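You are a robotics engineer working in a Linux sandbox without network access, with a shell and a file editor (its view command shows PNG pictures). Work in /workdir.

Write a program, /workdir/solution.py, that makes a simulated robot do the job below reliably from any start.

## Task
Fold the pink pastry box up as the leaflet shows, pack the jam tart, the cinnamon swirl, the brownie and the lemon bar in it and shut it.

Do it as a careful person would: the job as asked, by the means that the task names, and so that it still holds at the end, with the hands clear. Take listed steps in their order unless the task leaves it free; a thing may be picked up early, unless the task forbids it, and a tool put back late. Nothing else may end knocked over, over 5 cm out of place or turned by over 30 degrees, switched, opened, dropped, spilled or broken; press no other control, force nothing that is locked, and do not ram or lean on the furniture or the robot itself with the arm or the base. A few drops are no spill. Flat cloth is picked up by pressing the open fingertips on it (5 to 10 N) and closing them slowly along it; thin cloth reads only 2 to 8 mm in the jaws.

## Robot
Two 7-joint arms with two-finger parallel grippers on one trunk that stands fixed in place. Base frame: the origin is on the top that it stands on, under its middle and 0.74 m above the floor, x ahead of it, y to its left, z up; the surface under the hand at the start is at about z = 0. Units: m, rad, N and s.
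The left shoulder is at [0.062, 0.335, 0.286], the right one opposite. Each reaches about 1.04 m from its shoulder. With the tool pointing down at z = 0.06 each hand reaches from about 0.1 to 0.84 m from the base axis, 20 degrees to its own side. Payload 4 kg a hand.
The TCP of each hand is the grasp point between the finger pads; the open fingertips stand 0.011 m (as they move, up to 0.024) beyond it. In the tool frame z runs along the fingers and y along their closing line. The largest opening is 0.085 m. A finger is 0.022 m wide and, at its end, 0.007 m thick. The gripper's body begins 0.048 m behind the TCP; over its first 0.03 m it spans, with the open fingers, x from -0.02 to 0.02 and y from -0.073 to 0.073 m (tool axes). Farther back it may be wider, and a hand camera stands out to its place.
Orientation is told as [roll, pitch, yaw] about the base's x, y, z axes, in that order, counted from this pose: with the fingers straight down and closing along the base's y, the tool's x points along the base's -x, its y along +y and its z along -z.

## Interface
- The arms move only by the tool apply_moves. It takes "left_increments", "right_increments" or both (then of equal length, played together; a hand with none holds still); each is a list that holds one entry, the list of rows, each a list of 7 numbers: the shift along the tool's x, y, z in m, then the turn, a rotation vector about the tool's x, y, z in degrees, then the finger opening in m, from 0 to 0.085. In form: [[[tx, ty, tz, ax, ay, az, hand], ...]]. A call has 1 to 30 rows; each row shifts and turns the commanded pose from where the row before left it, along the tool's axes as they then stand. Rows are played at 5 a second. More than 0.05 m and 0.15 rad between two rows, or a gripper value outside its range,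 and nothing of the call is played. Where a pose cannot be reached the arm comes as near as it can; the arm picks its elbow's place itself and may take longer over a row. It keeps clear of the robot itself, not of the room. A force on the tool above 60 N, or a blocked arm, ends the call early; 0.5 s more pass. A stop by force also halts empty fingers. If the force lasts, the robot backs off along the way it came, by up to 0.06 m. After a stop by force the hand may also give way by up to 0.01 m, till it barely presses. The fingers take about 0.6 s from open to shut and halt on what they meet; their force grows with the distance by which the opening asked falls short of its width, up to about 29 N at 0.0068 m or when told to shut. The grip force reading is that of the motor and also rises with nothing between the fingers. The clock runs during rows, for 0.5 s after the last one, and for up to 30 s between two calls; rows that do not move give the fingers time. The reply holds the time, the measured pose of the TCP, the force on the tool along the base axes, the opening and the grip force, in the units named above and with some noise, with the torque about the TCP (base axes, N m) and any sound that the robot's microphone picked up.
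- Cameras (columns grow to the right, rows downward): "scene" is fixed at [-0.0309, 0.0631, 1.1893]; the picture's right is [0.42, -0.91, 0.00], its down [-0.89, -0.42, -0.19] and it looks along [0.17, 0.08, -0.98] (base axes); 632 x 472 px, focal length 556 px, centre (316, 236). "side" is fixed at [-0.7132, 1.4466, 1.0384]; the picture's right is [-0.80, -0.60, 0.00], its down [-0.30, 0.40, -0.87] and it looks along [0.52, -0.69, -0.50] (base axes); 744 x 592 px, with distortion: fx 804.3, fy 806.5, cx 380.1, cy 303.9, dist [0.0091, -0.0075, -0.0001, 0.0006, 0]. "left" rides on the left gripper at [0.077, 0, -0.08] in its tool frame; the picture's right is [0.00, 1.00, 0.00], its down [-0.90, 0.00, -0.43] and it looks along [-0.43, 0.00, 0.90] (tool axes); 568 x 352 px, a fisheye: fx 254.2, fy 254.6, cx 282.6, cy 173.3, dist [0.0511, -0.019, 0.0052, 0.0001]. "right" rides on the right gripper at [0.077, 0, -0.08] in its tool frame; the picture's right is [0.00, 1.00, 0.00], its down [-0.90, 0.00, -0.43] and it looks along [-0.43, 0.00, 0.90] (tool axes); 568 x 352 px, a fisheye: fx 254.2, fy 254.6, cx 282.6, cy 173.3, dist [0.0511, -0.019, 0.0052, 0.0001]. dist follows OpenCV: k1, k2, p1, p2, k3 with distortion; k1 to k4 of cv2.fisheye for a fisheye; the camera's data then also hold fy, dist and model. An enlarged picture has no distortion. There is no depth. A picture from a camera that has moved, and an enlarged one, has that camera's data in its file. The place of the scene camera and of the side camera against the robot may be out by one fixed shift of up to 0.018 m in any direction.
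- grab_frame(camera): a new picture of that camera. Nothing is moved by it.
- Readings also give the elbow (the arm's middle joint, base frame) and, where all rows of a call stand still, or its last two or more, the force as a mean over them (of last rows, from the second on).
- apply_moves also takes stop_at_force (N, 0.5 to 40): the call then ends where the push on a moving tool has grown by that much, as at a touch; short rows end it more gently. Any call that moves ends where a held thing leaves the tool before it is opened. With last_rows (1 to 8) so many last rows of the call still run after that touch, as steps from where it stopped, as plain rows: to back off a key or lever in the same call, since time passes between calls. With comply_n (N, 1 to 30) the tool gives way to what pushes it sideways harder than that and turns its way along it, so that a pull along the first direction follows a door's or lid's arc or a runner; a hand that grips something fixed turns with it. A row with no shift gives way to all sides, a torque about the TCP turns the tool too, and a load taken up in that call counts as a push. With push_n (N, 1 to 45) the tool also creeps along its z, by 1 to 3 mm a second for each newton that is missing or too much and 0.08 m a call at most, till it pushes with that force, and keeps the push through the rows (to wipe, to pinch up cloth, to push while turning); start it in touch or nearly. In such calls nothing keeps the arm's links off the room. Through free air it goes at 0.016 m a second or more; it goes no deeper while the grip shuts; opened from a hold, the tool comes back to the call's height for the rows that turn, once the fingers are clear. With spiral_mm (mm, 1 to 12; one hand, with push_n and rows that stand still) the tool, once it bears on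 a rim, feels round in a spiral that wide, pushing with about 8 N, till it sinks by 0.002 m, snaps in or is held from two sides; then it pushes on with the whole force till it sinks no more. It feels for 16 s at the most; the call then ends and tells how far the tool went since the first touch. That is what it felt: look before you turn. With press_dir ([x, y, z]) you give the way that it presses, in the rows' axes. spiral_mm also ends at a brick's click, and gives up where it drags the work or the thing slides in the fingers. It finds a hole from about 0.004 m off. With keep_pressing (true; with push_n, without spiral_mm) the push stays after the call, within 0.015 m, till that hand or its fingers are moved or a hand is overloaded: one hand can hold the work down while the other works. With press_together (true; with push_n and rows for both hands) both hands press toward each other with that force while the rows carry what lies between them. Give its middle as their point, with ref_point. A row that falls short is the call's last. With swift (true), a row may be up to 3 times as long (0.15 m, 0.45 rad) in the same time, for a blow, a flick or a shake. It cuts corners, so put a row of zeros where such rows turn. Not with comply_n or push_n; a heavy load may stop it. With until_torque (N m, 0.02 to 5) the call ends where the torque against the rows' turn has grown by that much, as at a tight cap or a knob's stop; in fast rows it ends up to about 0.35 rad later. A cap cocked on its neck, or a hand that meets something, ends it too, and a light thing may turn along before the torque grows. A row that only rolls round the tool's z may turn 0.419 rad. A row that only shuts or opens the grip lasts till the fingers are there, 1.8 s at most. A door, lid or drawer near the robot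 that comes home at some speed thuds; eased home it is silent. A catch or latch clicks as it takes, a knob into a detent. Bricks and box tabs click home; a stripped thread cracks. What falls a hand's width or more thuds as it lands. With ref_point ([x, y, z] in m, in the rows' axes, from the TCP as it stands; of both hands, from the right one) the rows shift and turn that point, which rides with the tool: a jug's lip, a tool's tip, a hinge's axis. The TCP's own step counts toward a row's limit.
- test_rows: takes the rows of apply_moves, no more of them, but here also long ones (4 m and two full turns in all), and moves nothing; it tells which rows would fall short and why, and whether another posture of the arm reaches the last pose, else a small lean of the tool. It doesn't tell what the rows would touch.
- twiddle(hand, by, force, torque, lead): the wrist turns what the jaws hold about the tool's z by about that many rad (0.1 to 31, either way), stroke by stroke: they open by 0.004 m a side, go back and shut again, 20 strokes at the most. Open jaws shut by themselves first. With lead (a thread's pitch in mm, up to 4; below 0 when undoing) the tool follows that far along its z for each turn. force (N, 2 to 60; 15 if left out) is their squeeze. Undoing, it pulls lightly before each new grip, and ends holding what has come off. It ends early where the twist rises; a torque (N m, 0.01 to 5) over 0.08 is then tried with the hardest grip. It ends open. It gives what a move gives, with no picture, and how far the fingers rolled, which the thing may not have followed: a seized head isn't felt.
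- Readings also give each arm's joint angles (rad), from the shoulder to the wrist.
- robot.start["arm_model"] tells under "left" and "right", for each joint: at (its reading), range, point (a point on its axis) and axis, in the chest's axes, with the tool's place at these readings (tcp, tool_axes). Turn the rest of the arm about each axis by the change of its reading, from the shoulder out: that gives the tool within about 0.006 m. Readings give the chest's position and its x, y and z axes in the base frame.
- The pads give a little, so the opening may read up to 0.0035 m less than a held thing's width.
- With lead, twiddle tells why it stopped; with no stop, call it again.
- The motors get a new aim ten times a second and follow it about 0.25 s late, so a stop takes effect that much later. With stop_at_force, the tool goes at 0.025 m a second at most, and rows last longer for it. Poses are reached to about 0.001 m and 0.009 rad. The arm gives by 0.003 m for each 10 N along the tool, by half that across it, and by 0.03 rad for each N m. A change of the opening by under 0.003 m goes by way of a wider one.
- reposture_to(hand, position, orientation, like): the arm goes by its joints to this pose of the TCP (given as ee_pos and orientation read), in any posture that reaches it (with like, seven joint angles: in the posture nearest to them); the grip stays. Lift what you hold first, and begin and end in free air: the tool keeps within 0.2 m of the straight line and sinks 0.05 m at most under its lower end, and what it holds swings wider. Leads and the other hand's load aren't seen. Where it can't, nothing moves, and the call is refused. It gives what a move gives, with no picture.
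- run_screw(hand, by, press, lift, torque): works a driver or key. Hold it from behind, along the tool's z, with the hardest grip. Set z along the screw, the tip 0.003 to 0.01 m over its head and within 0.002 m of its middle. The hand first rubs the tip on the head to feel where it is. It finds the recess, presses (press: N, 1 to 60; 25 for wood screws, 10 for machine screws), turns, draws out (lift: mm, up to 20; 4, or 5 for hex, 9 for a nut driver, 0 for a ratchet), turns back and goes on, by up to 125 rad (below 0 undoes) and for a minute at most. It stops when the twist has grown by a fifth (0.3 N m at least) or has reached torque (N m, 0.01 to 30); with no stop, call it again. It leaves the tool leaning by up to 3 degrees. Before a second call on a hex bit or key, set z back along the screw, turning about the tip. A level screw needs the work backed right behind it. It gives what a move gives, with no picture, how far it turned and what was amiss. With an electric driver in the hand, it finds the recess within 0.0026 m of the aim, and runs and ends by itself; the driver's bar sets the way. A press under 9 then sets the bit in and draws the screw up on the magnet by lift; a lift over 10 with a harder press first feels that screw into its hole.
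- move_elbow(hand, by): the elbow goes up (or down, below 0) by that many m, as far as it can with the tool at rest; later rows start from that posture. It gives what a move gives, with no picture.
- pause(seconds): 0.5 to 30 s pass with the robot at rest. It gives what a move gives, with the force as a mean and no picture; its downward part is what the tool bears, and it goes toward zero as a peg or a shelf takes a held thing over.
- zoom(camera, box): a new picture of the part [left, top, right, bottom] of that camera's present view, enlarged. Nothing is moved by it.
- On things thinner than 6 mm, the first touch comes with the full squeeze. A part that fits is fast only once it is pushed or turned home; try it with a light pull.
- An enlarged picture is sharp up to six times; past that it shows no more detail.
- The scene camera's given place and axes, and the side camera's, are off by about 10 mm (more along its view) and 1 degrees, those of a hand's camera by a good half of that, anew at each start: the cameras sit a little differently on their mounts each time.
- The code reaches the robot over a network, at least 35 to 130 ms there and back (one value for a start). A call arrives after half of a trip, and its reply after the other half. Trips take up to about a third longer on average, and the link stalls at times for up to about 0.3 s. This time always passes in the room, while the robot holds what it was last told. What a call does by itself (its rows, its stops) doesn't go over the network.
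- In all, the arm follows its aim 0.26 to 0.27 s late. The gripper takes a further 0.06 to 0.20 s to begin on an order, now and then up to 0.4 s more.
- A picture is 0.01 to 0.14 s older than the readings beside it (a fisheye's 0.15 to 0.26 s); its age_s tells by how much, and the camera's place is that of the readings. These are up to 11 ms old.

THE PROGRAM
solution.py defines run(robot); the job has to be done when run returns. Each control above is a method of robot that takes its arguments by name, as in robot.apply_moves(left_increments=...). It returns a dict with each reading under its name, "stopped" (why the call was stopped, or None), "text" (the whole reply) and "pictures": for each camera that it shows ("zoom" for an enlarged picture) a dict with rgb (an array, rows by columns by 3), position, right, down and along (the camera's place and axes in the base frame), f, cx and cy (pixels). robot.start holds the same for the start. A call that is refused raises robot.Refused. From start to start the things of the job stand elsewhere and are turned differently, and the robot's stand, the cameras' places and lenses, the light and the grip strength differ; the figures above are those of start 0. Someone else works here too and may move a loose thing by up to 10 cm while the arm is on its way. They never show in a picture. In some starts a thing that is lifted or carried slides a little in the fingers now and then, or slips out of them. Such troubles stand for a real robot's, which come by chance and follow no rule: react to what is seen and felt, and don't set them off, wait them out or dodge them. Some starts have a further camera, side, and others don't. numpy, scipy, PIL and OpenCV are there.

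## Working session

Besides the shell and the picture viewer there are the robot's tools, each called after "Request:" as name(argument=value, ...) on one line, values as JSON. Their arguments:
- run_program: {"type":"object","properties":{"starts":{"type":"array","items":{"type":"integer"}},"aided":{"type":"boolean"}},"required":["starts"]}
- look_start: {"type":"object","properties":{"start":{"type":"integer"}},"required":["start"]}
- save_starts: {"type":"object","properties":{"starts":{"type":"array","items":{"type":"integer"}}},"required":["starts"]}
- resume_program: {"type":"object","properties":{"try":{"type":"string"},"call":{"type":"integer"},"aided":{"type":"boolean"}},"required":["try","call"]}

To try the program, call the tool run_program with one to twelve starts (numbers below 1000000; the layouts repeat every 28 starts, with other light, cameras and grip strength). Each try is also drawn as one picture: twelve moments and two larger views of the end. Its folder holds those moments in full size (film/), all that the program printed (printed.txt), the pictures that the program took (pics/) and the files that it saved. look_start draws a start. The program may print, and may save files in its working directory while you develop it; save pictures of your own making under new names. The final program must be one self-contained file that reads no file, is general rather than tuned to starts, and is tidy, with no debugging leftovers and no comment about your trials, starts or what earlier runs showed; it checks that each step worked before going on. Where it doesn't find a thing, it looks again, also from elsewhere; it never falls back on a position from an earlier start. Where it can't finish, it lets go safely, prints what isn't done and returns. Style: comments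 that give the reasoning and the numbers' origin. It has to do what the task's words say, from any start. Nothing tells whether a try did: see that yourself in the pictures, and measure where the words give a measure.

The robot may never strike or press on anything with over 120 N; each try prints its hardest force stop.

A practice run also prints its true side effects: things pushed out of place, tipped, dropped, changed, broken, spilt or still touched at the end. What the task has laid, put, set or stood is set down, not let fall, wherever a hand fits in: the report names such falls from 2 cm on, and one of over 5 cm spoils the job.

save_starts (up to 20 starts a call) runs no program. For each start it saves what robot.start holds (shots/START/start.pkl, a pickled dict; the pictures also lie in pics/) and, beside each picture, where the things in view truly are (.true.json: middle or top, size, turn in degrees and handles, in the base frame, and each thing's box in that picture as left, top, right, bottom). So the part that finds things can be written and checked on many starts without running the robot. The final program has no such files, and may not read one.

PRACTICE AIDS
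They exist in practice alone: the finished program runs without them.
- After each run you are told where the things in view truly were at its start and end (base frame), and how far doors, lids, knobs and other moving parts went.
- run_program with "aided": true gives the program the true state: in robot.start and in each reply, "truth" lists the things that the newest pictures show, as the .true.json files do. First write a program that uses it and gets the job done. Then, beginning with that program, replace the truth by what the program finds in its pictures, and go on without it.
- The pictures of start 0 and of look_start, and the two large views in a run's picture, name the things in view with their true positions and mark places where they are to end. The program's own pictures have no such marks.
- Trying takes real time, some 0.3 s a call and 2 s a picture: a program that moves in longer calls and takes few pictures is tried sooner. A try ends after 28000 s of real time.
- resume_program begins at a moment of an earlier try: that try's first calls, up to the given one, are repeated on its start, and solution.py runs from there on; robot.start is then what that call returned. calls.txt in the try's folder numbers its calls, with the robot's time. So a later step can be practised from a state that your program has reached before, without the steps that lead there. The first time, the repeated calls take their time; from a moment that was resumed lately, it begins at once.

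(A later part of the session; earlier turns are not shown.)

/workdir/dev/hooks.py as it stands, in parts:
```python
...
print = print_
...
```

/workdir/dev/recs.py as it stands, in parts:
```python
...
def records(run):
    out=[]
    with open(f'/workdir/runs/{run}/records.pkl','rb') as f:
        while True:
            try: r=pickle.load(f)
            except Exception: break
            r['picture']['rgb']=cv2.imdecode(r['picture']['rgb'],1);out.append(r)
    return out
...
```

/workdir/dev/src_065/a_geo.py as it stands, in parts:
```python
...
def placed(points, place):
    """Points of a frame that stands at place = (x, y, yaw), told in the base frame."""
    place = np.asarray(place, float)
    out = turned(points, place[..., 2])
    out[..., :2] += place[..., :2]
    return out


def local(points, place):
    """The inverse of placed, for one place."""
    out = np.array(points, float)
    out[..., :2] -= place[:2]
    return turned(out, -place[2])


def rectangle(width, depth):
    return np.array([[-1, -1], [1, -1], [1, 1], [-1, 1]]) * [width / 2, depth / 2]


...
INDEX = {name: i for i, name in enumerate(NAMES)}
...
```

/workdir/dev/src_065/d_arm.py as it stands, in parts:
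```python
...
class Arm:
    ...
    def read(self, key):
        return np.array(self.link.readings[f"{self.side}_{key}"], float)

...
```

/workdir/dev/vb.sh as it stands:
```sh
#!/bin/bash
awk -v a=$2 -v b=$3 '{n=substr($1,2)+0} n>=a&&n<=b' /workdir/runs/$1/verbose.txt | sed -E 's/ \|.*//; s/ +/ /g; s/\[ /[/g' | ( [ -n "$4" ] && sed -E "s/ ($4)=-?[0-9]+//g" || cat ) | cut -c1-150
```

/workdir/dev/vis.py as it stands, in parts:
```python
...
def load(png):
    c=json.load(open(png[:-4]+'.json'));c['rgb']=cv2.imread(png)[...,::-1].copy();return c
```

Request:
resume_program(try="065_start256", call=571, aided=true)

```text
start 256: the program ran to its end; ended at 1312 s after 71 calls; force stops 0; side effects: pastry box back is still touched; pastry box lid is still touched; picture: runs/066_start256/film.png
truly, at the start (base frame, m): pink pastry box middle [0.197, 0.054, 0.001], turned -91.0 degrees; jam tart middle [0.215, -0.234, 0.017], turned -68.0 degrees; pink pastry box inside top [0.198, 0.054, 0.002], turned -91.0 degrees; cinnamon swirl middle [0.25, -0.31, 0.017], turned -28.0 degrees; brownie middle [0.302, -0.2, 0.017], turned -60.0 degrees; lemon bar middle [0.336, -0.276, 0.017], turned -148.0 degrees; pink pastry box lid flap middle [0.468, 0.05, 0.001], turned to 0.0 degrees (shut 90.0, open 0.0); pink pastry box right lid wing middle [0.384, -0.047, 0.001], turned to 0.0 degrees (shut 90.0, open 0.0); pink pastry box lid middle [0.382, 0.051, 0.001], turned to 0.0 degrees (shut 90.0, open 0.0); pink pastry box left lid wing middle [0.386, 0.149, 0.001], turned to 0.0 degrees (shut 90.0, open 0.0); pink pastry box right back ear middle [0.289, -0.055, 0.001], turned to 0.0 degrees (shut 90.0, open 0.0); pink pastry box back wall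 middle [0.291, 0.053, 0.001], turned to -0.0 degrees (shut 90.0, open 0.0); pink pastry box left back ear middle [0.292, 0.16, 0.001], turned to 0.0 degrees (shut 90.0, open 0.0)
truly, at the end (base frame, m): pink pastry box middle [0.38, 0.112, 0.001], turned -169.0 degrees; jam tart middle [0.354, 0.069, 0.011], turned 65.0 degrees; pink pastry box inside top [0.38, 0.111, 0.002], turned -169.0 degrees; cinnamon swirl middle [0.411, 0.079, 0.011], turned -16.0 degrees; brownie middle [0.425, 0.127, 0.011], turned -4.0 degrees; lemon bar middle [0.365, 0.116, 0.011], turned 176.0 degrees; pink pastry box wall top middle [0.368, 0.176, 0.055], turned to 87.9 degrees (shut 90.0, open 0.0); pink pastry box back wall middle [0.392, 0.046, 0.028], turned to 90.0 degrees (shut 90.0, open 0.0); pink pastry box lid middle [0.389, 0.067, 0.115], turned to 19.3 degrees (shut 90.0, open 0.0); pink pastry box inner wall middle [0.368, 0.173, 0.029], turned to 91.3 degrees (shut 90.0, open 0.0); pink pastry box left back ear middle [0.444, 0.059, 0.028], turned to 90.0 degrees (shut 90.0, open 0.0); pink pastry box front wall middle [0.367, 0.178, 0.028], turned to 89.5 degrees (shut 90.0, open 0.0); pink pastry box right back ear middle [0.341, 0.039, 0.028], turned to 89.8 degrees (shut 90.0, open 0.0); pink pastry box left front ear middle [0.419, 0.186, 0.028], turned to 89.6 degrees (shut 90.0, open 0.0); pink pastry box right front ear middle [0.317, 0.166, 0.028], turned to 89.6 degrees (shut 90.0, open 0.0); pink pastry box lid flap middle [0.38, 0.11, 0.175], turned to 71.5 degrees (shut 90.0, open 0.0)
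truly, parts that move: pink pastry box lid flap turns from 90 (shut) to 0 (open) degrees: 0 at the start, -2.2 to 121.7 on the way, 71.5 at the end; pink pastry box right lid wing turns from 90 (shut) to 0 (open) degrees: 0 at the start, 0 to 150.1 on the way, 88.7 at the end; pink pastry box lid turns from 90 (shut) to 0 (open) degrees: 0 at the start, -0.7 to 36.3 on the way, 19.3 at the end; pink pastry box left lid wing turns from 90 (shut) to 0 (open) degrees: 0 at the start, 0 to 148.2 on the way, 80.9 at the end; pink pastry box right back ear turns from 90 (shut) to 0 (open) degrees: 0 at the start, -16.5 to 151.9 on the way, 89.8 at the end; pink pastry box back wall turns from 90 (shut) to 0 (open) degrees: -0 at the start, -0.2 to 90.5 on the way, 90 at the end; pink pastry box left back ear turns from 90 (shut) to 0 (open) degrees: 0 at the start, -12.2 to 153.8 on the way, 90 at the end; pink pastry box left side turns from 90 (shut) to 0 (open) degrees: -0 at the start, -0 to 143.8 on the way, 89.7 at the end
```

```bash
cd /workdir; cat runs/066_start256/log.txt | cut -c1-190; ls runs/066_start256/pics | grep png | tr '\n' ' '; grep -n "wing\|ear\"" src/a_geo.py
```

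```text
[1262 #3] estimate [391.3  53.5 190.3] true [ 389.   53. -169.] T=88 L=16 err [-2.4  0. ]
[1264 #6] right [ 389.   53. -169.] T=88 L=16 Fl=71 tip [  0.2 243.6  11.3] F [-0.1  0.6  1.1] [ 3.3 -0.3 11.3]
[1266 #9] right [ 389.   53. -169.] T=88 L=16 Lw=83 Fl=71 tip [  0.3 223.2  41. ] F [0.9 0.  1.1] [ 2.8 -0.3 12. ]
[1269 #12] right [ 390.   53. -169.] T=88 L=16 Lw=83 Fl=71 tip [  1.6 203.6  79.5] F [ 0.1 -0.4 -0.5] [ 2.4 -0.5 10.4]
[1271 #15] right [ 390.   53. -169.] T=88 L=16 Lw=83 Fl=71 tip [  1.1 175.9 115.3] F [ 0.6 -0.7 -0.4] [ 3.1 -0.5 12. ]
[1274 #18] right [ 390.   53. -170.] T=88 L=17 Lw=83 Fl=71 tip [ -2.7 137.5 138.1] F [-0.2  0.3 -0.6] [ 1.9 -0.1 12.2]
[1276 #21] right [ 390.   53. -170.] T=88 L=20 Lw=83 Fl=71 tip [ -1.7  95.7 147.5] F [ 0.6 -0.6 -0.2] [ 2.2 -1.2 11.5]
[1279 #24] right [ 390.   53. -170.] T=88 L=24 Lw=83 Fl=71 tip [ -2.   49.4 143.6] F [-0.   0.4 -0.2] [ 1.7 -0.7 11.3]
[1280 #27] right [ 390.   53. -170.] T=88 L=24 Lw=83 Fl=71 tip [ -1.9  42.1 143. ] F [-0.6 -0.7  0.4] [ 2.7  0.  12.1]
[1282 #30] right [ 390.   53. -170.] T=88 L=27 Lw=83 Fl=71 tip [ -1.5  26.4 133.5] F [-0.1 -0.7 -0.4] [ 2.1 -0.1 11.3]
[1284 #33] right [ 390.   53. -170.] T=88 L=36 Lw=82 Fl=71 tip [ -1.8  13.5 127.3] F [-0.2  2.4  3.5] [ 2.  -0.3 12.6]
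[1286 #36] left [ 389.   55. -170.] T=88 L=36 Lw=82 Fl=71 tip [  -1.6 -104.3   61.4] F [0.2 0.9 2.4] [-0.1  0.   0.2]
[1288 #37]    MOVED pink pastry box [389.  55.   1.] -> [386.  80.   1.] -170.0 0
[1288 #37]    MOVED jam tart [363.  16.  11.] -> [360.  37.  11.] 65.0 0
[1288 #37]    MOVED cinnamon swirl [420.  22.  11.] -> [417.  46.  11.] -17.0 0
[1288 #37]    MOVED brownie [434.  74.  11.] -> [431.  95.  11.] -5.0 0
[1288 #37]    MOVED lemon bar [374.  62.  11.] -> [371.  83.  11.] 176.0 0
[1288 #39] right [ 386.   80. -170.] T=88 L=36 Lw=81 Fl=71 tip [ -1.1  28.5 108.1] F [-0.3  2.6  4.3] [-0.6  0.8 -0.1]
[1290 #42] right [ 386.   80. -169.] T=88 L=36 Lw=81 Fl=71 tip [-1.7 38.3 93.9] F [0.4 4.4 8.5] [-0.7 -0.4  0.4]
[1292 #45] right [ 386.   80. -169.] T=88 L=34 Lw=81 Fl=71 tip [-0.3 50.9 78.9] F [-0.2  1.6  0.2] [0.3 0.7 0. ]
[1294 #48] left [ 385.   81. -170.] T=88 L=33 Lw=81 Fl=71 tip [ -1.5 -61.2  64.6] F [-0.5  0.1  0.4] [0.5 0.2 0.6]
[1296 #51] left [ 385.   81. -170.] T=88 L=33 Lw=81 Fl=71 tip [ -1.9 -46.3  61.1] F [-0.   0.5  0.7] [ 0.4 -0.5  0.1]
[1298 #54] left [ 385.   82. -169.] T=88 L=30 Lw=81 Fl=77 tip [ -1.7 -30.8  57.6] F [0.2 2.2 1.7] [-0.2 -1.2 -1.3]
[1299 #57] left [ 385.   82. -169.] T=88 L=28 Lw=81 Fl=80 tip [ -1.8 -27.7  57.7] F [0.2 2.4 2.9] [-0.  -0.7  0.3]
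[1301 #58]    MOVED pink pastry box [385.  82.   1.] -> [383.  95.   1.] -170.0 0
[1301 #58]    MOVED jam tart [359.  39.  11.] -> [357.  52.  11.] 65.0 0
[1301 #58]    MOVED cinnamon swirl [417.  49.  11.] -> [414.  61.  11.] -17.0 0
[1301 #58]    MOVED brownie [430.  97.  11.] -> [428. 110.  11.] -5.0 0
[1301 #58]    MOVED lemon bar [370.  86.  11.] -> [368.  99.  11.] 176.0 0
[1301 #60] right [ 383.   95. -170.] T=88 L=22 Lw=81 Fl=78 tip [-0.9 61.8 68.8] F [0.2 2.  1.4] [-0.1 -1.2 -0.2]
[1302 #63] right [ 382.   98. -169.] T=88 L=21 Lw=81 Fl=81 tip [-0.7 64.3 63.1] F [0.5 2.1 2.2] [-0.9 -0.6 -0.7]
[1303 #66] left [ 382.   99. -169.] T=88 L=22 Lw=81 Fl=72 tip [ -3.5 -58.3  80.5] F [ 0.2  1.3 -0.3] [ 0.1 -0.3  0.7]
[1305 #67]    MOVED pink pastry box [382.  99.   1.] -> [380. 110.   1.] -169.0 0
[1305 #67]    MOVED jam tart [356.  56.  11.] -> [355.  67.  11.] 65.0 0
[1305 #67]    MOVED cinnamon swirl [413.  65.  11.] -> [412.  77.  11.] -16.0 0
[1305 #67]    MOVED brownie [427. 114.  11.] -> [425. 126.  11.] -4.0 0
[1305 #67]    MOVED lemon bar [367. 103.  11.] -> [365. 114.  11.] 176.0 0
[1305 #69] right [ 380.  110. -169.] T=88 L=21 Lw=81 Fl=72 tip [-1.1 65.2 59.6] F [-0.6  0.5  0.9] [ 0.8  0.6 -0.9]
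630_scene.png 631_left.png 632_right.png 634_scene.png 635_right.png 637_scene.png 638_right.png 640_scene.png 641_right.png 643_scene.png 644_right.png 646_scene.png 647_right.png 649_scene.png 650_right.png 652_scene.png 653_right.png 655_scene.png 656_right.png 658_scene.png 659_right.png 661_scene.png 662_right.png 664_scene.png 665_right.png 667_scene.png 668_right.png 670_scene.png 671_right.png 673_scene.png 674_right.png 676_scene.png 677_right.png 679_scene.png 680_right.png 682_scene.png 683_right.png 685_scene.png 686_right.png 688_scene.png 689_right.png 691_scene.png 692_right.png 694_scene.png 695_right.png 697_scene.png 698_right.png 135:    "right front ear": ("right side", FRONT_EAR),
136:    "left front ear": ("left side", mirrored(FRONT_EAR)),
140:    "right back ear": ("right side", BACK_EAR),
141:    "left back ear": ("left side", mirrored(BACK_EAR)),
144:    "right wing": ("lid", WING),
145:    "left wing": ("lid", mirrored(WING)),
```

```bash
cd /workdir; sed -n 105,150p src/a_geo.py; python3 - <<'EOF'
import glob,re
for f in sorted(glob.glob('runs/0[456]*/verbose.txt')):
    lg=open(f.replace('verbose','log')).read()
    marks={k:re.search(r'#(\d+)\] == '+k,lg) for k in ("fold the lid's wings","fold the lid's flap","pack the","shut the")}
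    if not all(marks.values()): continue
    marks=[int(m.group(1)) for m in marks.values()]
    rows=[]
    for l in open(f):
        n=int(l.split()[0][1:]); a=dict((k,int(v)) for k,v in re.findall(r'(\w+)=(-?\d+)',l))
        if a: rows.append((n,a))
    def at(n): 
        a=[r for r in rows if r[0]<=n][-1][1]; return ' '.join(f"{k}{a.get(k,'--')}" for k in ('B','L','Rw','Lw'))
    sh=[a for n,a in rows if n>marks[3]]
    print(f.split('/')[1],'|',at(marks[0])[:8],'|',at(marks[1]),'|',at(marks[2]),'|',at(marks[3]),'| min',min([a.get('Rw',90) for a in sh]+[90]),min([a.get('Lw',90) for a in sh]+[90]),lg.count('shut the lid: '))
EOF
```

```text
    return np.vstack(points), np.array(sides)


# ---------------------------------------------------------------------------- the box

CARD = 1.7
WALL = 54.0


def mirrored(corners):
    return [(-u, v) for u, v in corners]


def symmetric(right_half):
    """A panel from the corners of its right half; its first side is the crease."""
    return mirrored(right_half[:1]) + right_half + mirrored(right_half[:0:-1])


# The die cut, measured in rectified close-ups of the flat blank: name -> (the panel that it
# hangs on, its corners). Each outline begins with the crease. An angle of 0 is flat, 90 is
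# the leaflet's finished fold. Parents come before their children. The base's own angle is its
# tilt about the back crease, for the tray rears up when the lid is pressed to the table.
SIDE = [(81, -64.5), (81, 64.5), (135, 64.5), (135, -64.5)]
BACK_EAR = [(83, 64.5), (135, 64.5), (135, 102), (125, 122.5), (83, 122.5)]
FRONT_EAR = [(u, -v) for u, v in BACK_EAR]
WING = [(77.6, 126), (77.6, 243), (123, 225), (123, 177), (117, 155), (101, 135)]
PANELS = {
    "base": (None, symmetric([(81, 67), (81, -67)])),
    "right side": ("base", SIDE),
    "left side": ("base", mirrored(SIDE)),
    "right front ear": ("right side", FRONT_EAR),
    "left front ear": ("left side", mirrored(FRONT_EAR)),
    "front wall": ("base", symmetric([(81, -67), (81, -121)])),
    "wall top": ("front wall", symmetric([(79, -121), (79, -126)])),
    "inner wall": ("wall top", symmetric([(79, -126), (77.5, -179.5)])),
    "right back ear": ("right side", BACK_EAR),
    "left back ear": ("left side", mirrored(BACK_EAR)),
    "back wall": ("base", symmetric([(81, 67), (81, 121)])),
    "lid": ("back wall", symmetric([(77.6, 121), (77.6, 248)])),
    "right wing": ("lid", WING),
    "left wing": ("lid", mirrored(WING)),
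    "flap": ("lid", symmetric([(75, 248), (61, 294)])),
}
NAMES = list(PANELS)
INDEX = {name: i for i, name in enumerate(NAMES)}

047_start35 | B14 L3 R | B14 L-- Rw-- Lw87 | B14 L-- Rw-- Lw87 | B13 L-- Rw-- Lw87 | min 90 87 0
049_start33 | B14 L3 R | B14 L2 Rw-- Lw86 | B14 L2 Rw-- Lw86 | B14 L2 Rw-- Lw86 | min 88 86 0
049_start57 | B59 L5 R | B13 L3 Rw-- Lw88 | B13 L3 Rw-- Lw88 | B13 L3 Rw-- Lw88 | min 90 88 0
049_start58 | B68 L--  | B15 L-- Rw-- Lw-- | B15 L-- Rw-- Lw-- | B14 L-- Rw-- Lw-- | min 90 90 0
053_start32 | B17 L--  | B17 L-- Rw-- Lw-- | B18 L-- Rw-- Lw-- | B4 L-- Rw-- Lw-- | min 90 88 4
053_start39 | B61 L--  | B17 L-- Rw88 Lw88 | B17 L-- Rw88 Lw88 | B16 L-- Rw88 Lw88 | min 88 88 0
053_start84 | B11 L8 R | B10 L6 Rw-- Lw86 | B10 L6 Rw-- Lw86 | B3 L4 Rw-- Lw86 | min 90 86 4
054_start37 | B15 L--  | B13 L-- Rw-- Lw-- | B14 L-- Rw-- Lw-- | B14 L-- Rw-- Lw-- | min 90 90 0
054_start38 | B15 L2 R | B13 L-- Rw-- Lw-- | B13 L-- Rw-- Lw-- | B12 L-- Rw-- Lw-- | min 90 90 0
054_start42 | B17 L--  | B16 L-- Rw88 Lw86 | B16 L-- Rw88 Lw86 | B16 L-- Rw88 Lw86 | min 88 86 0
054_start43 | B16 L--  | B13 L-- Rw88 Lw-- | B13 L-- Rw88 Lw-- | B13 L-- Rw88 Lw-- | min 88 90 0
054_start55 | B15 L--  | B15 L-- Rw-- Lw88 | B14 L-- Rw-- Lw88 | B14 L-- Rw-- Lw88 | min 90 88 0
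055_start44 | B13 L--  | B13 L-- Rw-- Lw-- | B13 L-- Rw-- Lw-- | B13 L-- Rw-- Lw-- | min 90 90 0
055_start45 | B14 L--  | B14 L-- Rw-- Lw-- | B14 L-- Rw-- Lw-- | B13 L-- Rw-- Lw-- | min 90 90 0
055_start46 | B15 L--  | B14 L-- Rw-- Lw88 | B15 L-- Rw-- Lw88 | B15 L-- Rw-- Lw88 | min 90 88 0
055_start48 | B15 L--  | B14 L-- Rw88 Lw-- | B14 L-- Rw88 Lw-- | B14 L-- Rw88 Lw-- | min 88 90 0
055_start49 | B15 L--  | B16 L-- Rw88 Lw-- | B16 L-- Rw88 Lw-- | B16 L-- Rw88 Lw-- | min 88 90 0
055_start50 | B12 L4 R | B12 L3 Rw92 Lw88 | B12 L3 Rw-- Lw88 | B12 L3 Rw-- Lw88 | min 90 88 0
055_start51 | B58 L5 R | B9 L4 Rw-- Lw87 | B9 L4 Rw-- Lw87 | B9 L4 Rw-- Lw87 | min 90 87 0
055_start52 | B12 L--  | B12 L-- Rw88 Lw-- | B12 L-- Rw88 Lw-- | B12 L-- Rw88 Lw-- | min 88 90 0
055_start53 | B13 L--  | B13 L-- Rw-- Lw-- | B14 L-- Rw-- Lw88 | B14 L-- Rw-- Lw88 | min 90 88 0
055_start54 | B13 L--  | B13 L-- Rw86 Lw88 | B13 L-- Rw86 Lw88 | B13 L-- Rw86 Lw88 | min 86 88 0
057_start117 | B16 L--  | B16 L-- Rw88 Lw87 | B16 L-- Rw88 Lw87 | B16 L-- Rw87 Lw87 | min 87 87 0
060_start115 | B13 L--  | B11 L-- Rw-- Lw-- | B11 L-- Rw-- Lw-- | B11 L-- Rw-- Lw-- | min 90 90 0
060_start119 | B58 L--  | B14 L-- Rw-- Lw87 | B14 L-- Rw-- Lw87 | B14 L-- Rw-- Lw87 | min 90 87 0
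060_start145 | B16 L--  | B15 L-- Rw-- Lw88 | B15 L-- Rw-- Lw88 | B15 L-- Rw-- Lw88 | min 90 88 0
060_start149 | B14 L--  | B14 L-- Rw-- Lw-- | B14 L-- Rw-- Lw-- | B14 L-- Rw-- Lw-- | min 90 90 0
060_start152 | B13 L--  | B12 L-- Rw88 Lw-- | B12 L-- Rw88 Lw-- | B12 L-- Rw88 Lw-- | min 88 90 0
060_start153 | B15 L--  | B14 L-- Rw-- Lw-- | B14 L-- Rw-- Lw-- | B14 L-- Rw-- Lw-- | min 90 90 0
060_start159 | B14 L--  | B14 L-- Rw-- Lw-- | B14 L-- Rw-- Lw-- | B14 L-- Rw-- Lw-- | min 90 90 0
060_start163 | B13 L--  | B13 L-- Rw-- Lw88 | B13 L-- Rw-- Lw88 | B12 L-- Rw-- Lw88 | min 90 88 0
061_start169 | B56 L--  | B15 L-- Rw-- Lw-- | B15 L-- Rw-- Lw-- | B13 L-- Rw-- Lw-- | min 90 90 0
061_start174 | B13 L--  | B13 L-- Rw-- Lw-- | B13 L-- Rw-- Lw-- | B10 L-- Rw-- Lw-- | min 90 90 0
061_start180 | B14 L--  | B14 L-- Rw-- Lw-- | B14 L-- Rw-- Lw-- | B4 L-- Rw-- Lw-- | min 90 90 0
061_start188 | B14 L--  | B14 L-- Rw-- Lw-- | B14 L-- Rw-- Lw-- | B13 L-- Rw-- Lw-- | min 90 90 0
064_start206 | B16 L--  | B16 L-- Rw-- Lw-- | B16 L-- Rw-- Lw-- | B16 L-- Rw-- Lw-- | min 90 90 0
064_start234 | B17 L--  | B17 L-- Rw-- Lw88 | B17 L-- Rw-- Lw88 | B17 L-- Rw-- Lw88 | min 90 88 0
064_start241 | B12 L--  | B11 L-- Rw-- Lw-- | B10 L-- Rw-- Lw-- | B10 L-- Rw-- Lw-- | min 90 90 0
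064_start242 | B16 L--  | B15 L-- Rw-- Lw-- | B15 L-- Rw-- Lw-- | B15 L-- Rw-- Lw-- | min 90 90 0
064_start245 | B14 L--  | B14 L-- Rw-- Lw-- | B14 L-- Rw-- Lw-- | B14 L-- Rw-- Lw-- | min 90 90 0
064_start246 | B53 L--  | B17 L-- Rw-- Lw88 | B18 L-- Rw-- Lw88 | B18 L-- Rw-- Lw88 | min 90 88 0
064_start248 | B58 L--  | B15 L-- Rw-- Lw88 | B16 L-- Rw-- Lw88 | B16 L-- Rw-- Lw88 | min 90 88 0
064_start249 | B15 L--  | B12 L-- Rw-- Lw-- | B12 L-- Rw-- Lw-- | B12 L-- Rw-- Lw-- | min 90 90 0
064_start250 | B15 L--  | B13 L-- Rw-- Lw87 | B13 L-- Rw-- Lw87 | B13 L-- Rw-- Lw87 | min 90 87 0
064_start251 | B14 L--  | B14 L-- Rw-- Lw-- | B14 L-- Rw-- Lw-- | B14 L-- Rw-- Lw-- | min 90 90 0
```

```bash
cd /workdir; for r in 054_start42 055_start54 053_start84; do echo $r; a=$(grep "== fold the lid's wings" runs/$r/log.txt | sed 's/.*#\([0-9]*\)\].*/\1/'); b=$(grep "== fold the lid's flap" runs/$r/log.txt | sed 's/.*#\([0-9]*\)\].*/\1/'); grep "choose.*wing.*stay" runs/$r/log.txt | cut -c1-100; dev/vb.sh $r $a $b | grep -v "travel\|carry\|sink\|touch" | cut -c1-130; done; sed -n 108,140p src/f_folds.py
```

```text
054_start42
[810 #343] choose right wing r [180.   0.] hold [-60. 190.   0.  12.] [341.    8.2 -95.9] -> stay (0
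[870 #371] choose left wing l [360.   0.] hold [ 47. 190. 180.  12.] [342.6   7.9 -95.6] -> stay (0.
#342 810 rise l [-81.8 -0.8 133.2] F [0.7 0.8 -0.3] g 30.4/0 
#345 815 fold l [-56.3 190.1 126.4] F [-0. 0.1 -0.7] g 0.0/30 
#351 827 pin l [-54.5 187.7 3.6] F [-1.6 -5.6 14.9] g 0.0/27 b=16 Rbe=83 Lbe=82 B=16 Fl=39 
#358 836 lift_edge r [134.7 199. -0.2] F [0.5 0.1 2.6] g 0.2/27 STOP
#359 837 perform r [134.7 199.1 -0.2] F [4.7 1.5 2.8] g 0.2/27 
#360 839 lift_edge r [133.5 198.9 9.2] F [4.3 0.3 -1.3] g 0.2/27 b=16 Rbe=83 Lbe=82 B=16 Rw=11 Fl=39 
#361 842 lift_edge r [128.1 198.8 24.4] F [5.1 -0.2 1. ] g 0.2/27 b=16 Rbe=83 Lbe=82 B=16 Rw=31 Fl=39 
#362 845 lift_edge r [115.4 198.5 37. ] F [3.2 0.4 2.5] g 0.2/27 b=16 Rbe=83 Lbe=82 B=16 Rw=55 Fl=39 
#363 846 move r [139.3 197.3 38.9] F [0.2 0.7 0.1] g 0.2/29 b=16 Rbe=83 Lbe=82 B=16 Rw=24 Fl=39 
#364 847 move r [142. 198.4 4.5] F [-1. 0.1 -0.1] g 0.2/30 
#365 852 move r [59.7 198.5 18.8] F [1.2 1.2 2. ] g 0.2/26 b=16 Rbe=83 Lbe=82 B=16 Rw=148 Fl=39 
#366 861 fold r [59.9 197.8 18.4] F [0.3 -0.2 0.9] g 0.2/27 b=16 Rbe=83 Lbe=82 B=16 Rw=149 Fl=39 
#367 863 move r [141.4 196.8 32.1] F [0.1 0.5 -0.1] g 0.2/30 b=16 Rbe=83 Lbe=82 B=16 Rw=88 Fl=39 
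#368 865 rise r [140.5 196.9 124.9] F [-0.2 -0.3 0.3] g 0.2/30 
#369 866 rise l [-52.6 190.6 117.6] F [0.8 0.1 -0.9] g 0.0/30 Rbe=83 Lbe=82 B=16 Rw=88 Fl=39 
#373 879 park l [-440.8 -84.2 437. ] F [0. -0.2 -0.1] g 0.0/30 
#380 891 pin r [38.7 189. 3.5] F [2.6 -4.7 15.9] g 0.2/27 b=16 Rbe=83 Lbe=82 B=16 Rw=88 Fl=39 
#387 901 lift_edge l [-136.1 197.4 0.3] F [-1.3 -0. -0.8] g 0.0/28 STOP
#388 902 perform l [-136. 197.3 0.3] F [-4.2 -0.7 -0.8] g 0.0/27 
#389 904 lift_edge l [-134.6 197.2 11.9] F [-5. 0.4 -0.8] g 0.0/27 b=16 Rbe=83 Lbe=82 B=16 Rw=88 Lw=14 Fl=39 
#390 907 lift_edge l [-127.8 197.2 27. ] F [-5.2 -1. 1.8] g 0.0/27 b=16 Rbe=83 Lbe=82 B=16 Rw=88 Lw=34 Fl=39 
#391 909 lift_edge l [-115.9 197.1 39.1] F [-4.3 0.5 2.8] g 0.0/27 b=16 Rbe=83 Lbe=82 B=16 Rw=88 Lw=55 Fl=39 
#392 911 move l [-140.1 196.9 36.5] F [0.3 0. 0.7] g 0.0/30 b=16 Rbe=83 Lbe=82 B=16 Rw=88 Lw=24 Fl=39 
#393 912 move l [-142.1 196.2 3.6] F [-1.4 0.5 0.1] g 0.0/30 
#394 917 move l [-61.2 196.5 20.7] F [-0. 1. 1.8] g 0.0/26 b=16 Rbe=83 Lbe=82 B=16 Rw=88 Lw=146 Fl=39 
#395 926 fold l [-62. 196.3 20.3] F [-1.1 0.9 1.3] g 0.0/27 
#396 928 move l [-142.4 196.7 33.7] F [-0.2 -0.6 0.2] g 0.0/30 b=16 Rbe=83 Lbe=82 B=16 Rw=88 Lw=86 Fl=39 
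#397 930 rise l [-140.9 197.3 128.3] F [-0.1 -0.3 0.4] g 0.0/30 
#398 931 rise r [38. 191.5 117.9] F [0.4 -0.8 0.5] g 0.2/29 Rbe=83 Lbe=82 B=16 Rw=88 Lw=86 Fl=39 
055_start54
[889 #390] choose right wing l [180.   0.] hold [-58.5 186.5  45.   12. ] [456.7 -15.4  74.9] -> sta
[990 #431] choose left wing r [360.   0.] hold [ 45.5 193.5  45.  -12. ] [317.1 -15.3  15.4] -> stay
#398 912 pin r [-54.6 185.6 3.7] F [-2.1 2.2 14.4] g 0.1/17 b=12 Rbe=83 Lbe=83 B=12 Fl=42 
#405 920 lift_edge l [134.7 199.4 0. ] F [-0. -0.2 0.1] g 0.0/17 STOP
#406 922 perform l [134.6 199.4 0. ] F [6. -0.6 0. ] g 0.0/17 
#407 924 lift_edge l [133.4 199.8 11.5] F [4.9 -0.8 0.2] g 0.0/17 b=12 Rbe=83 Lbe=83 B=12 Rw=14 Fl=42 
#408 926 lift_edge l [126.9 199.9 26.4] F [5. -0.3 1.7] g 0.0/18 b=12 Rbe=83 Lbe=83 B=12 Rw=34 Fl=42 
#409 929 lift_edge l [115.6 199.7 38.3] F [3.6 -0.1 3.4] g 0.0/17 b=12 Rbe=83 Lbe=83 B=12 Rw=54 Fl=42 
#410 930 move l [139.1 197.6 38.1] F [-0.1 0.2 -1.1] g 0.0/22 b=12 Rbe=83 Lbe=83 B=12 Rw=23 Fl=42 
#411 931 move l [140.2 198.2 2.5] F [-0.1 0.1 0.1] g 0.0/22 
#412 936 move l [56.7 198.4 18.5] F [0.7 -0.4 0.8] g 0.0/17 b=12 Rbe=83 Lbe=83 B=12 Rw=152 Fl=42 
#413 945 fold l [57. 198.7 18.8] F [-0.2 -1.6 1.4] g 0.0/17 b=12 Rbe=83 Lbe=83 B=12 Rw=151 Fl=42 
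#414 947 move l [139.2 197.8 32.7] F [-0.5 0.1 -0.2] g 0.0/22 b=12 Rbe=83 Lbe=83 B=12 Fl=42 
#415 948 rise l [136. 197.7 126.2] F [-0.5 0.4 0.1] g 0.0/22 
#416 950 rise r [-58.8 185.5 118.8] F [0.1 -0.7 -0.2] g 0.1/22 Rbe=83 Lbe=83 B=13 Fl=42 
#419 962 views_of r [2.2 124.6 157.1] F [0.1 -0.2 1.1] g 0.1/22 
#430 990 rise l [-80.8 -3.5 122.8] F [-0.2 0.7 -0.1] g 30.0/0 
#433 996 fold l [41.7 193.3 129. ] F [-0.2 0.5 -0.5] g 0.0/22 
#435 1002 fold r [-139.2 199.2 125.8] F [-0.5 0.1 -0.2] g 0.1/21 
#440 1009 pin l [41.6 188.3 3.5] F [-1.9 0.3 15. ] g 0.0/17 b=12 Rbe=83 Lbe=83 B=12 Rw=86 Fl=42 
#447 1018 lift_edge r [-139.8 199.9 0.1] F [-0.2 0.1 0.5] g 0.1/22 STOP
#448 1019 lift_edge r [-139.2 199. -0.2] F [0. -0.2 0.6] g 0.1/22 STOP
#449 1020 lift_edge r [-136.4 198.9 0. ] F [-0.9 -0.5 0.4] g 0.1/17 STOP
#450 1021 perform r [-136.3 198.9 0.1] F [-5.6 -0.1 3.2] g 0.1/17 
#451 1023 lift_edge r [-135.3 198.8 9.7] F [-4.1 -0.3 0.1] g 0.1/17 b=12 Rbe=83 Lbe=83 B=12 Rw=86 Lw=12 Fl=42 
#452 1026 lift_edge r [-129. 198.9 25.3] F [-5.7 -0.2 1.7] g 0.1/17 b=12 Rbe=83 Lbe=83 B=12 Rw=86 Lw=33 Fl=42 
#453 1028 lift_edge r [-117.3 198.8 37.7] F [-2. -0.7 1.9] g 0.1/17 b=12 Rbe=83 Lbe=83 B=12 Rw=86 Lw=54 Fl=42 
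#454 1030 move r [-137.2 199.7 37.6] F [0.5 0.1 -0.3] g 0.1/22 b=12 Rbe=83 Lbe=83 B=12 Rw=86 Lw=23 Fl=42 
#455 1031 move r [-140.1 198.2 3.4] F [0.4 0.1 0.9] g 0.1/22 
#456 1036 move r [-59.5 198.1 19.4] F [0.1 0.9 2. ] g 0.1/17 b=12 Rbe=83 Lbe=83 B=12 Rw=86 Lw=149 Fl=42 
#457 1044 fold r [-59.8 198.1 19.4] F [-0.5 -0.9 2.1] g 0.1/17 
#458 1047 move r [-140.8 199.2 33.2] F [0.3 0. 1.6] g 0.1/22 b=12 Rbe=83 Lbe=83 B=12 Rw=86 Lw=88 Fl=42 
#459 1048 rise r [-138.6 199.5 126.7] F [1. 0.5 0.5] g 0.1/22 
#460 1050 rise l [41.8 189.1 124.2] F [-0.7 -0.2 0.5] g 0.0/22 Rbe=83 Lbe=83 B=13 Rw=86 Lw=88 Fl=42 
053_start84
[908 #385] choose right wing l [180.   0.] hold [-55. 185.  90.  12.] [428.4   2.7  19.4] -> stay (0
[974 #412] choose left wing r [360.   0.] hold [ 47. 190. 180.  12.] [427.5   5.7  19.4] -> stay (0.
#377 894 park r [-56. -461.5 350.6] F [-0.7 -0.2 -0.7] g 0.0/32 
#385 908 rise l [81.7 -2.2 128.5] F [0.3 -0.2 0. ] g 30.1/0 
#392 926 pin r [-55.8 188.7 3.7] F [-4. -3.7 14.9] g 0.0/30 b=13 Rbe=82 Lbe=80 B=11 L=2 Fl=35 
#398 934 lift_edge l [135.3 201. 0. ] F [0.5 -0.2 1.4] g 0.0/32 STOP
#399 935 perform l [135.4 201.1 0.9] F [4.8 -1.5 0.4] g 0.0/30 b=13 Rbe=82 Lbe=80 B=11 L=2 Fl=35 
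#400 938 lift_edge l [133.1 201.9 12.2] F [4.5 -0.9 -0.6] g 0.0/30 b=13 Rbe=82 Lbe=80 B=11 L=2 Rw=15 Fl=35 
#401 940 lift_edge l [125.7 202. 27.5] F [4.7 -0.1 2.1] g 0.0/30 b=13 Rbe=82 Lbe=80 B=11 L=2 Rw=36 Fl=35 
#402 943 lift_edge l [114.4 201.9 38.9] F [4.5 1.8 4.2] g 0.0/29 b=13 Rbe=82 Lbe=80 B=11 L=2 Rw=55 Fl=35 
#403 944 move l [133.6 200.8 38. ] F [0.9 -0. -0.1] g 0.0/32 b=13 Rbe=82 Lbe=80 B=11 L=2 Rw=24 Fl=35 
#404 945 move l [139.1 199.3 1.3] F [-0.3 0.1 0.2] g 0.0/32 
#405 950 move l [58.9 195.8 17.2] F [1.1 0.4 1.2] g 0.0/30 b=13 Rbe=82 Lbe=80 B=11 L=2 Rw=152 Fl=35 
#406 959 fold l [59.9 195.5 17.4] F [0. 0. 0.9] g 0.0/30 
#407 961 move l [141.1 198.9 31.4] F [0.2 0.7 0.2] g 0.0/32 b=13 Rbe=82 Lbe=80 B=11 L=2 Fl=35 
#408 962 rise l [140.3 199.2 125.9] F [-0.3 -0.1 -0.8] g 0.0/32 
#409 964 rise r [-57. 192.2 117.6] F [-0.2 -0.6 -0.6] g 0.0/31 Rbe=82 Lbe=80 B=10 L=6 Fl=35 
#411 974 views_of r [-6.8 122.3 158.3] F [-0.1 -0.2 0.6] g 0.0/31 
#416 988 fold r [-141.4 203. 124.6] F [0.6 0.1 -0.5] g 0.0/31 
#420 995 pin l [40. 189.1 3.4] F [-2.1 2.1 14.5] g 0.0/30 b=13 Rbe=82 Lbe=80 B=10 L=2 Fl=35 
#426 1003 lift_edge r [-136.3 198.7 -0.1] F [-1.3 0.1 -0.1] g 0.0/29 STOP
#427 1004 perform r [-136.3 198.7 0. ] F [-4.7 -1.3 1.9] g 0.0/30 
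#428 1006 lift_edge r [-135.1 198.4 10.8] F [-2.7 0.1 -2. ] g 0.0/30 b=13 Rbe=82 Lbe=80 B=10 L=2 Lw=13 Fl=35 
#429 1009 lift_edge r [-128.2 199. 26. ] F [-5.6 -0.7 0.8] g 0.0/30 b=13 Rbe=82 Lbe=80 B=10 L=2 Lw=34 Fl=35 
#430 1012 lift_edge r [-114.9 199.7 37.7] F [-2.6 0.5 1. ] g 0.0/30 b=13 Rbe=82 Lbe=80 B=10 L=2 Lw=58 Fl=35 
#431 1013 move r [-141.5 198.6 38.7] F [-0.9 -1.2 0. ] g 0.0/31 b=13 Rbe=82 Lbe=80 B=10 L=2 Lw=25 Fl=35 
#432 1014 move r [-144.6 196.9 3.9] F [0.2 -0.5 0.6] g 0.0/32 
#433 1019 move r [-63.5 198.5 18.6] F [0.3 -0. 2. ] g 0.0/30 b=13 Rbe=82 Lbe=80 B=10 L=2 Lw=147 Fl=35 
#434 1028 fold r [-63.9 198.7 18.6] F [0.2 -0.2 1. ] g 0.0/30 b=13 Rbe=82 Lbe=80 B=10 L=2 Lw=146 Fl=35 
#435 1030 move r [-144.8 200.2 31.8] F [-0.6 0.5 0.4] g 0.0/31 b=13 Rbe=82 Lbe=80 B=10 L=2 Lw=86 Fl=35 
#436 1031 rise r [-147.3 203.5 127.7] F [0.3 -0.2 -0.2] g 0.0/32 
#437 1033 rise l [39.5 192.4 120.6] F [0.5 0.9 -0.2] g 0.0/32 Rbe=82 Lbe=80 B=10 L=6 Lw=86 Fl=35 
        for _ in range(3):
            beyond = (worker.pose - edge)[:3] @ out
            if not worker.feel(-out * (beyond + 9), 5):
                raise Trouble(f"the edge of the {self.panel} is not where it was seen")
            if (worker.pose - edge)[:3] @ out < 3:
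                break
        worker.play([worker.pose] * 3, push=-5 * out)
        for first, last in ((0, 15), (15, 35), (35, 55)):
            # Rows of 1.6 mm let the push keep up. The first push is level, lest it lift off.
            job.swing(worker, out, self.radius, first, last, -5, 1.6, (first + last) / 2 if first else 0)
        job.move(worker, [changed(start, Z, start[Z] + 0.8 * self.radius)], step=15, settle=True)

    def perform(self, job, holder, worker, path):
        job.descend(worker, path[0])
        if self.lying(job.box):
            self.lift_edge(job, worker, path[0])
            job.move(worker, path[:1], step=15)
        *strokes, retreat = np.split(path, self.dwells)
        for stroke in strokes:
            job.move(worker, stroke, step=8, guard=self.GUARD)
            job.link.wait(self.dwell)
        job.move(worker, retreat, step=15)


class RaiseFront(PushUp):
    """The front wall is three panels in a row, which all bend as their far edge is pushed up.
    The two creases of its top are only 5 mm apart, and whichever gives first takes nearly all of
    a fold. That must be the outer one, or the inner wall ends up too high for its slots. So the
    first stroke ends with the finger's flat end on the wall's top, which bends that crease alone.
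    The second stands the wall itself up, so that the inner wall will clear the ears."""

    GUARD = 30
```

```bash
cd /workdir; cat > /tmp/t.py <<'EOF'
exec(open('/workdir/dev/sv.py').read().split("if __name__")[0])
np.set_printoptions(precision=1)
out={}
for f in sorted(glob.glob('/workdir/runs/0[456]*/records.pkl')):
    R=[]
    with open(f,'rb') as h:
        while True:
            try: r=pickle.load(h)
            except Exception: break
            del r['picture'];R.append(r)
    out[f.split('/')[-2]]=R
pickle.dump(out,open('/tmp/allrec.pkl','wb'))
I=[INDEX['right wing'],INDEX['left wing']]
E1=[];E2=[];E3=[]
for run,R in out.items():
    if not R or R[-1]['truth'] is None or run<'047': continue
    w=[i for i,r in enumerate(R) if 'wing' in str(r['tag'])]
    tk=[i for i,r in enumerate(R) if 'take' in str(r['tag'])]
    if not w or not tk or tk[-1]+1>=len(R): continue
    a,b,c=R[w[-1]+1],R[tk[0]],R[tk[-1]+1]
    e=[r['state'][3:18][I]-r['truth'][1][I] for r in (a,b,c)]
    E1+=list(e[0]);E2+=list(e[1]);E3+=list(e[2])
    br=c['things']['brownie'];p=local(np.array(br['centre'])*1000,c['truth'][0])
    cor=placed(rectangle(50,40),np.array([p[0],p[1],br['yaw']-c['truth'][0][2]]))
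    print(run,b['truth'][1][I],*e,np.sqrt(b['cover'].diagonal()[3:18][I]),'brownie corner',round(cor[:,0].min(),1))
for E in (E1,E2,E3): print(np.mean(E),np.std(E))
EOF
python3 /tmp/t.py
```

```text
047_start35 [88.7 86.9] [-0.9 -0.6] [-0.8 -0.4] [ 0.9 -1. ] [0.9 2.6] brownie corner -69.6
049_start33 [88.4 86.5] [-0.4 -0.1] [ 1.8 -1. ] [ 0.3 -0.5] [2.9 1. ] brownie corner -69.8
049_start57 [88.5 88. ] [-1.7 -0.3] [-0.1 -0.4] [ 0.2 -0.4] [2.7 1. ] brownie corner -73.5
049_start58 [89.3 88.9] [ 0.6 -0.4] [-0.6  0.3] [ 2.2 -0.3] [1.1 2.6] brownie corner -69.6
053_start32 [88.6 88.4] [0.1 0.1] [ 1.6 -0.1] [ 0.7 -0.9] [2.8 1.1] brownie corner -72.9
053_start84 [89.6 86.3] [ 0.1 -0.6] [1. 0.] [ 0.3 -0.1] [4.9 1. ] brownie corner -73.9
054_start37 [89.8 89.7] [-0.9 -0.1] [-0.5 -0.1] [0.2 0.8] [1.  2.7] brownie corner -73.8
054_start38 [89.3 88.7] [-0.1 -0.7] [-0.3 -0.2] [-1.4  3.3] [1.  2.6] brownie corner -74.4
054_start42 [88.2 86.3] [-1.2  0.1] [ 0.6 -1. ] [1.  0.1] [2.7 0.9] brownie corner -71.6
054_start43 [88.1 88.8] [-0.5  0.5] [-0.5 -0.4] [ 1.4 -1.2] [1.  2.8] brownie corner -74.0
054_start55 [89.6 88.2] [-0.9  0.7] [-0.2 -1. ] [-0.4  0.2] [2.7 0.9] brownie corner -78.0
055_start44 [88.6 89.5] [-0.8  0.3] [-0.3 -0.7] [2.2 0.4] [2.8 1. ] brownie corner -72.2
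055_start45 [91.  89.3] [-0.3  0.8] [-0.5  0.1] [ 0.7 -0.2] [1.  2.8] brownie corner -70.8
055_start46 [88.5 88.2] [-0.4  0.7] [ 0.1 -0.3] [ 0.3 -0.3] [2.8 0.9] brownie corner -69.4
055_start48 [87.9 89.7] [-1.3 -0.1] [-0.2 -0.8] [-0.4 -0.2] [2.8 1. ] brownie corner -72.9
055_start49 [88.2 88.8] [-0.8 -1.1] [-0.4 -1. ] [ 3.4 -0.3] [2.7 1. ] brownie corner -71.7
055_start50 [91.6 88.2] [-0.2  0.5] [-0.5  0.1] [ 2.9 -0.7] [0.9 2.7] brownie corner -72.3
055_start51 [90.3 87. ] [-0.8 -0.7] [-0.3 -0.1] [ 4.3 -0.1] [2.8 1.1] brownie corner -68.8
055_start52 [87.7 89. ] [-1.  1.] [-0.8  0.6] [ 4.  -1.4] [1.  2.6] brownie corner -74.4
055_start53 [89.1 88.2] [-0.7 -0.7] [ 0.1 -1. ] [0.8 0.2] [2.8 1.1] brownie corner -71.5
055_start54 [86.5 88.1] [ 2.6 -0.8] [ 0.9 -1.2] [-1.1  0.1] [2.8 1.1] brownie corner -74.3
057_start117 [87.5 87.3] [-0.8 -0.5] [-0.  -0.7] [ 0.1 -0.5] [3. 1.] brownie corner -71.3
060_start115 [88.7 88.9] [1.1 1.6] [-0.6  0.3] [1.8 1.2] [0.9 2.7] brownie corner -72.3
060_start119 [89.3 87.3] [0.4 0.5] [-0.8  0.1] [-0.8  0.7] [1.  2.6] brownie corner -76.4
060_start145 [88.6 88.2] [-0.6 -1.7] [-0.1 -0.9] [ 0.4 -0.8] [2.9 1. ] brownie corner -73.0
060_start149 [89.8 90.1] [-0.3 -1.5] [ 0.2 -0.4] [ 0.4 -0.2] [2.7 0.9] brownie corner -71.8
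060_start152 [88.1 89.3] [-0.7 -0.9] [ 0.2 -1.2] [-0.5 -0.3] [2.9 1. ] brownie corner -67.3
060_start153 [88.9 90. ] [-0.9 -0.3] [-0.1 -0.7] [-1.  -0.9] [2.8 0.9] brownie corner -75.3
060_start159 [89.6 89.9] [-0.6 -1.4] [-0.8 -1.2] [-0.1 -0.6] [2.8 1. ] brownie corner -73.3
060_start163 [89.  88.2] [-0.3 -0.8] [-0.5 -0.7] [2.3 0.8] [2.9 0.9] brownie corner -69.8
061_start169 [91.3 89.4] [-0.2 -0.7] [ 0.1 -1.1] [0. 4.] [2.6 1. ] brownie corner -73.1
061_start174 [89.3 88.7] [-0.2 -0.4] [-0.2 -0.8] [-1.3 -1.6] [2.8 1. ] brownie corner -69.4
061_start180 [89.5 89.3] [-1.3 -1.1] [-0.5 -0.8] [ 0.  -0.3] [2.7 1. ] brownie corner -75.9
061_start188 [89.1 88.8] [-0.8  0.6] [-0.4 -0.5] [-0.6 -0.5] [2.8 1. ] brownie corner -76.9
064_start206 [88.8 89.4] [-0.3 -0.6] [-0.6  0.4] [-0.9  1. ] [1.  3.6] brownie corner -70.3
064_start234 [91. 88.] [ 0.3 -1.2] [-0.1 -0.1] [0.8 1.1] [0.9 3.6] brownie corner -73.6
064_start241 [89.8 89.4] [ 0.2 -0.4] [-0.7  0.4] [-0.  -0.5] [1.  2.6] brownie corner -74.6
064_start242 [88.7 88.8] [-1.2  0.1] [-0.2 -1.1] [ 0.4 -1.2] [2.8 0.9] brownie corner -74.2
064_start245 [89.3 88.9] [-1.1  0.5] [-0.1 -0.6] [ 1.  -0.4] [2.8 0.9] brownie corner -72.5
064_start246 [90.2 87.9] [0.3 0.7] [-0.9 -0.8] [-0.1 -0.1] [2.8 0.9] brownie corner -77.1
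064_start248 [88.7 87.7] [0.5 0. ] [-0.5 -0.4] [-0.2 -0.3] [2.6 1. ] brownie corner -73.4
064_start249 [89.  88.8] [-0.  0.] [ 0.2 -0.5] [0. 0.] [2.8 1. ] brownie corner -74.0
064_start250 [89.  86.8] [-0.4 -1.3] [-0.5  0.3] [-0.3 -0.3] [0.8 2.8] brownie corner -74.4
064_start251 [89.5 89.2] [-1.1  0.2] [ 0.1 -0.8] [-0.8  0.7] [2.8 0.9] brownie corner -73.6
-0.31198269038752324 0.7421963335438704
-0.306645640205387 0.5660650167852888
0.24332892202927361 1.2213824066880699
```

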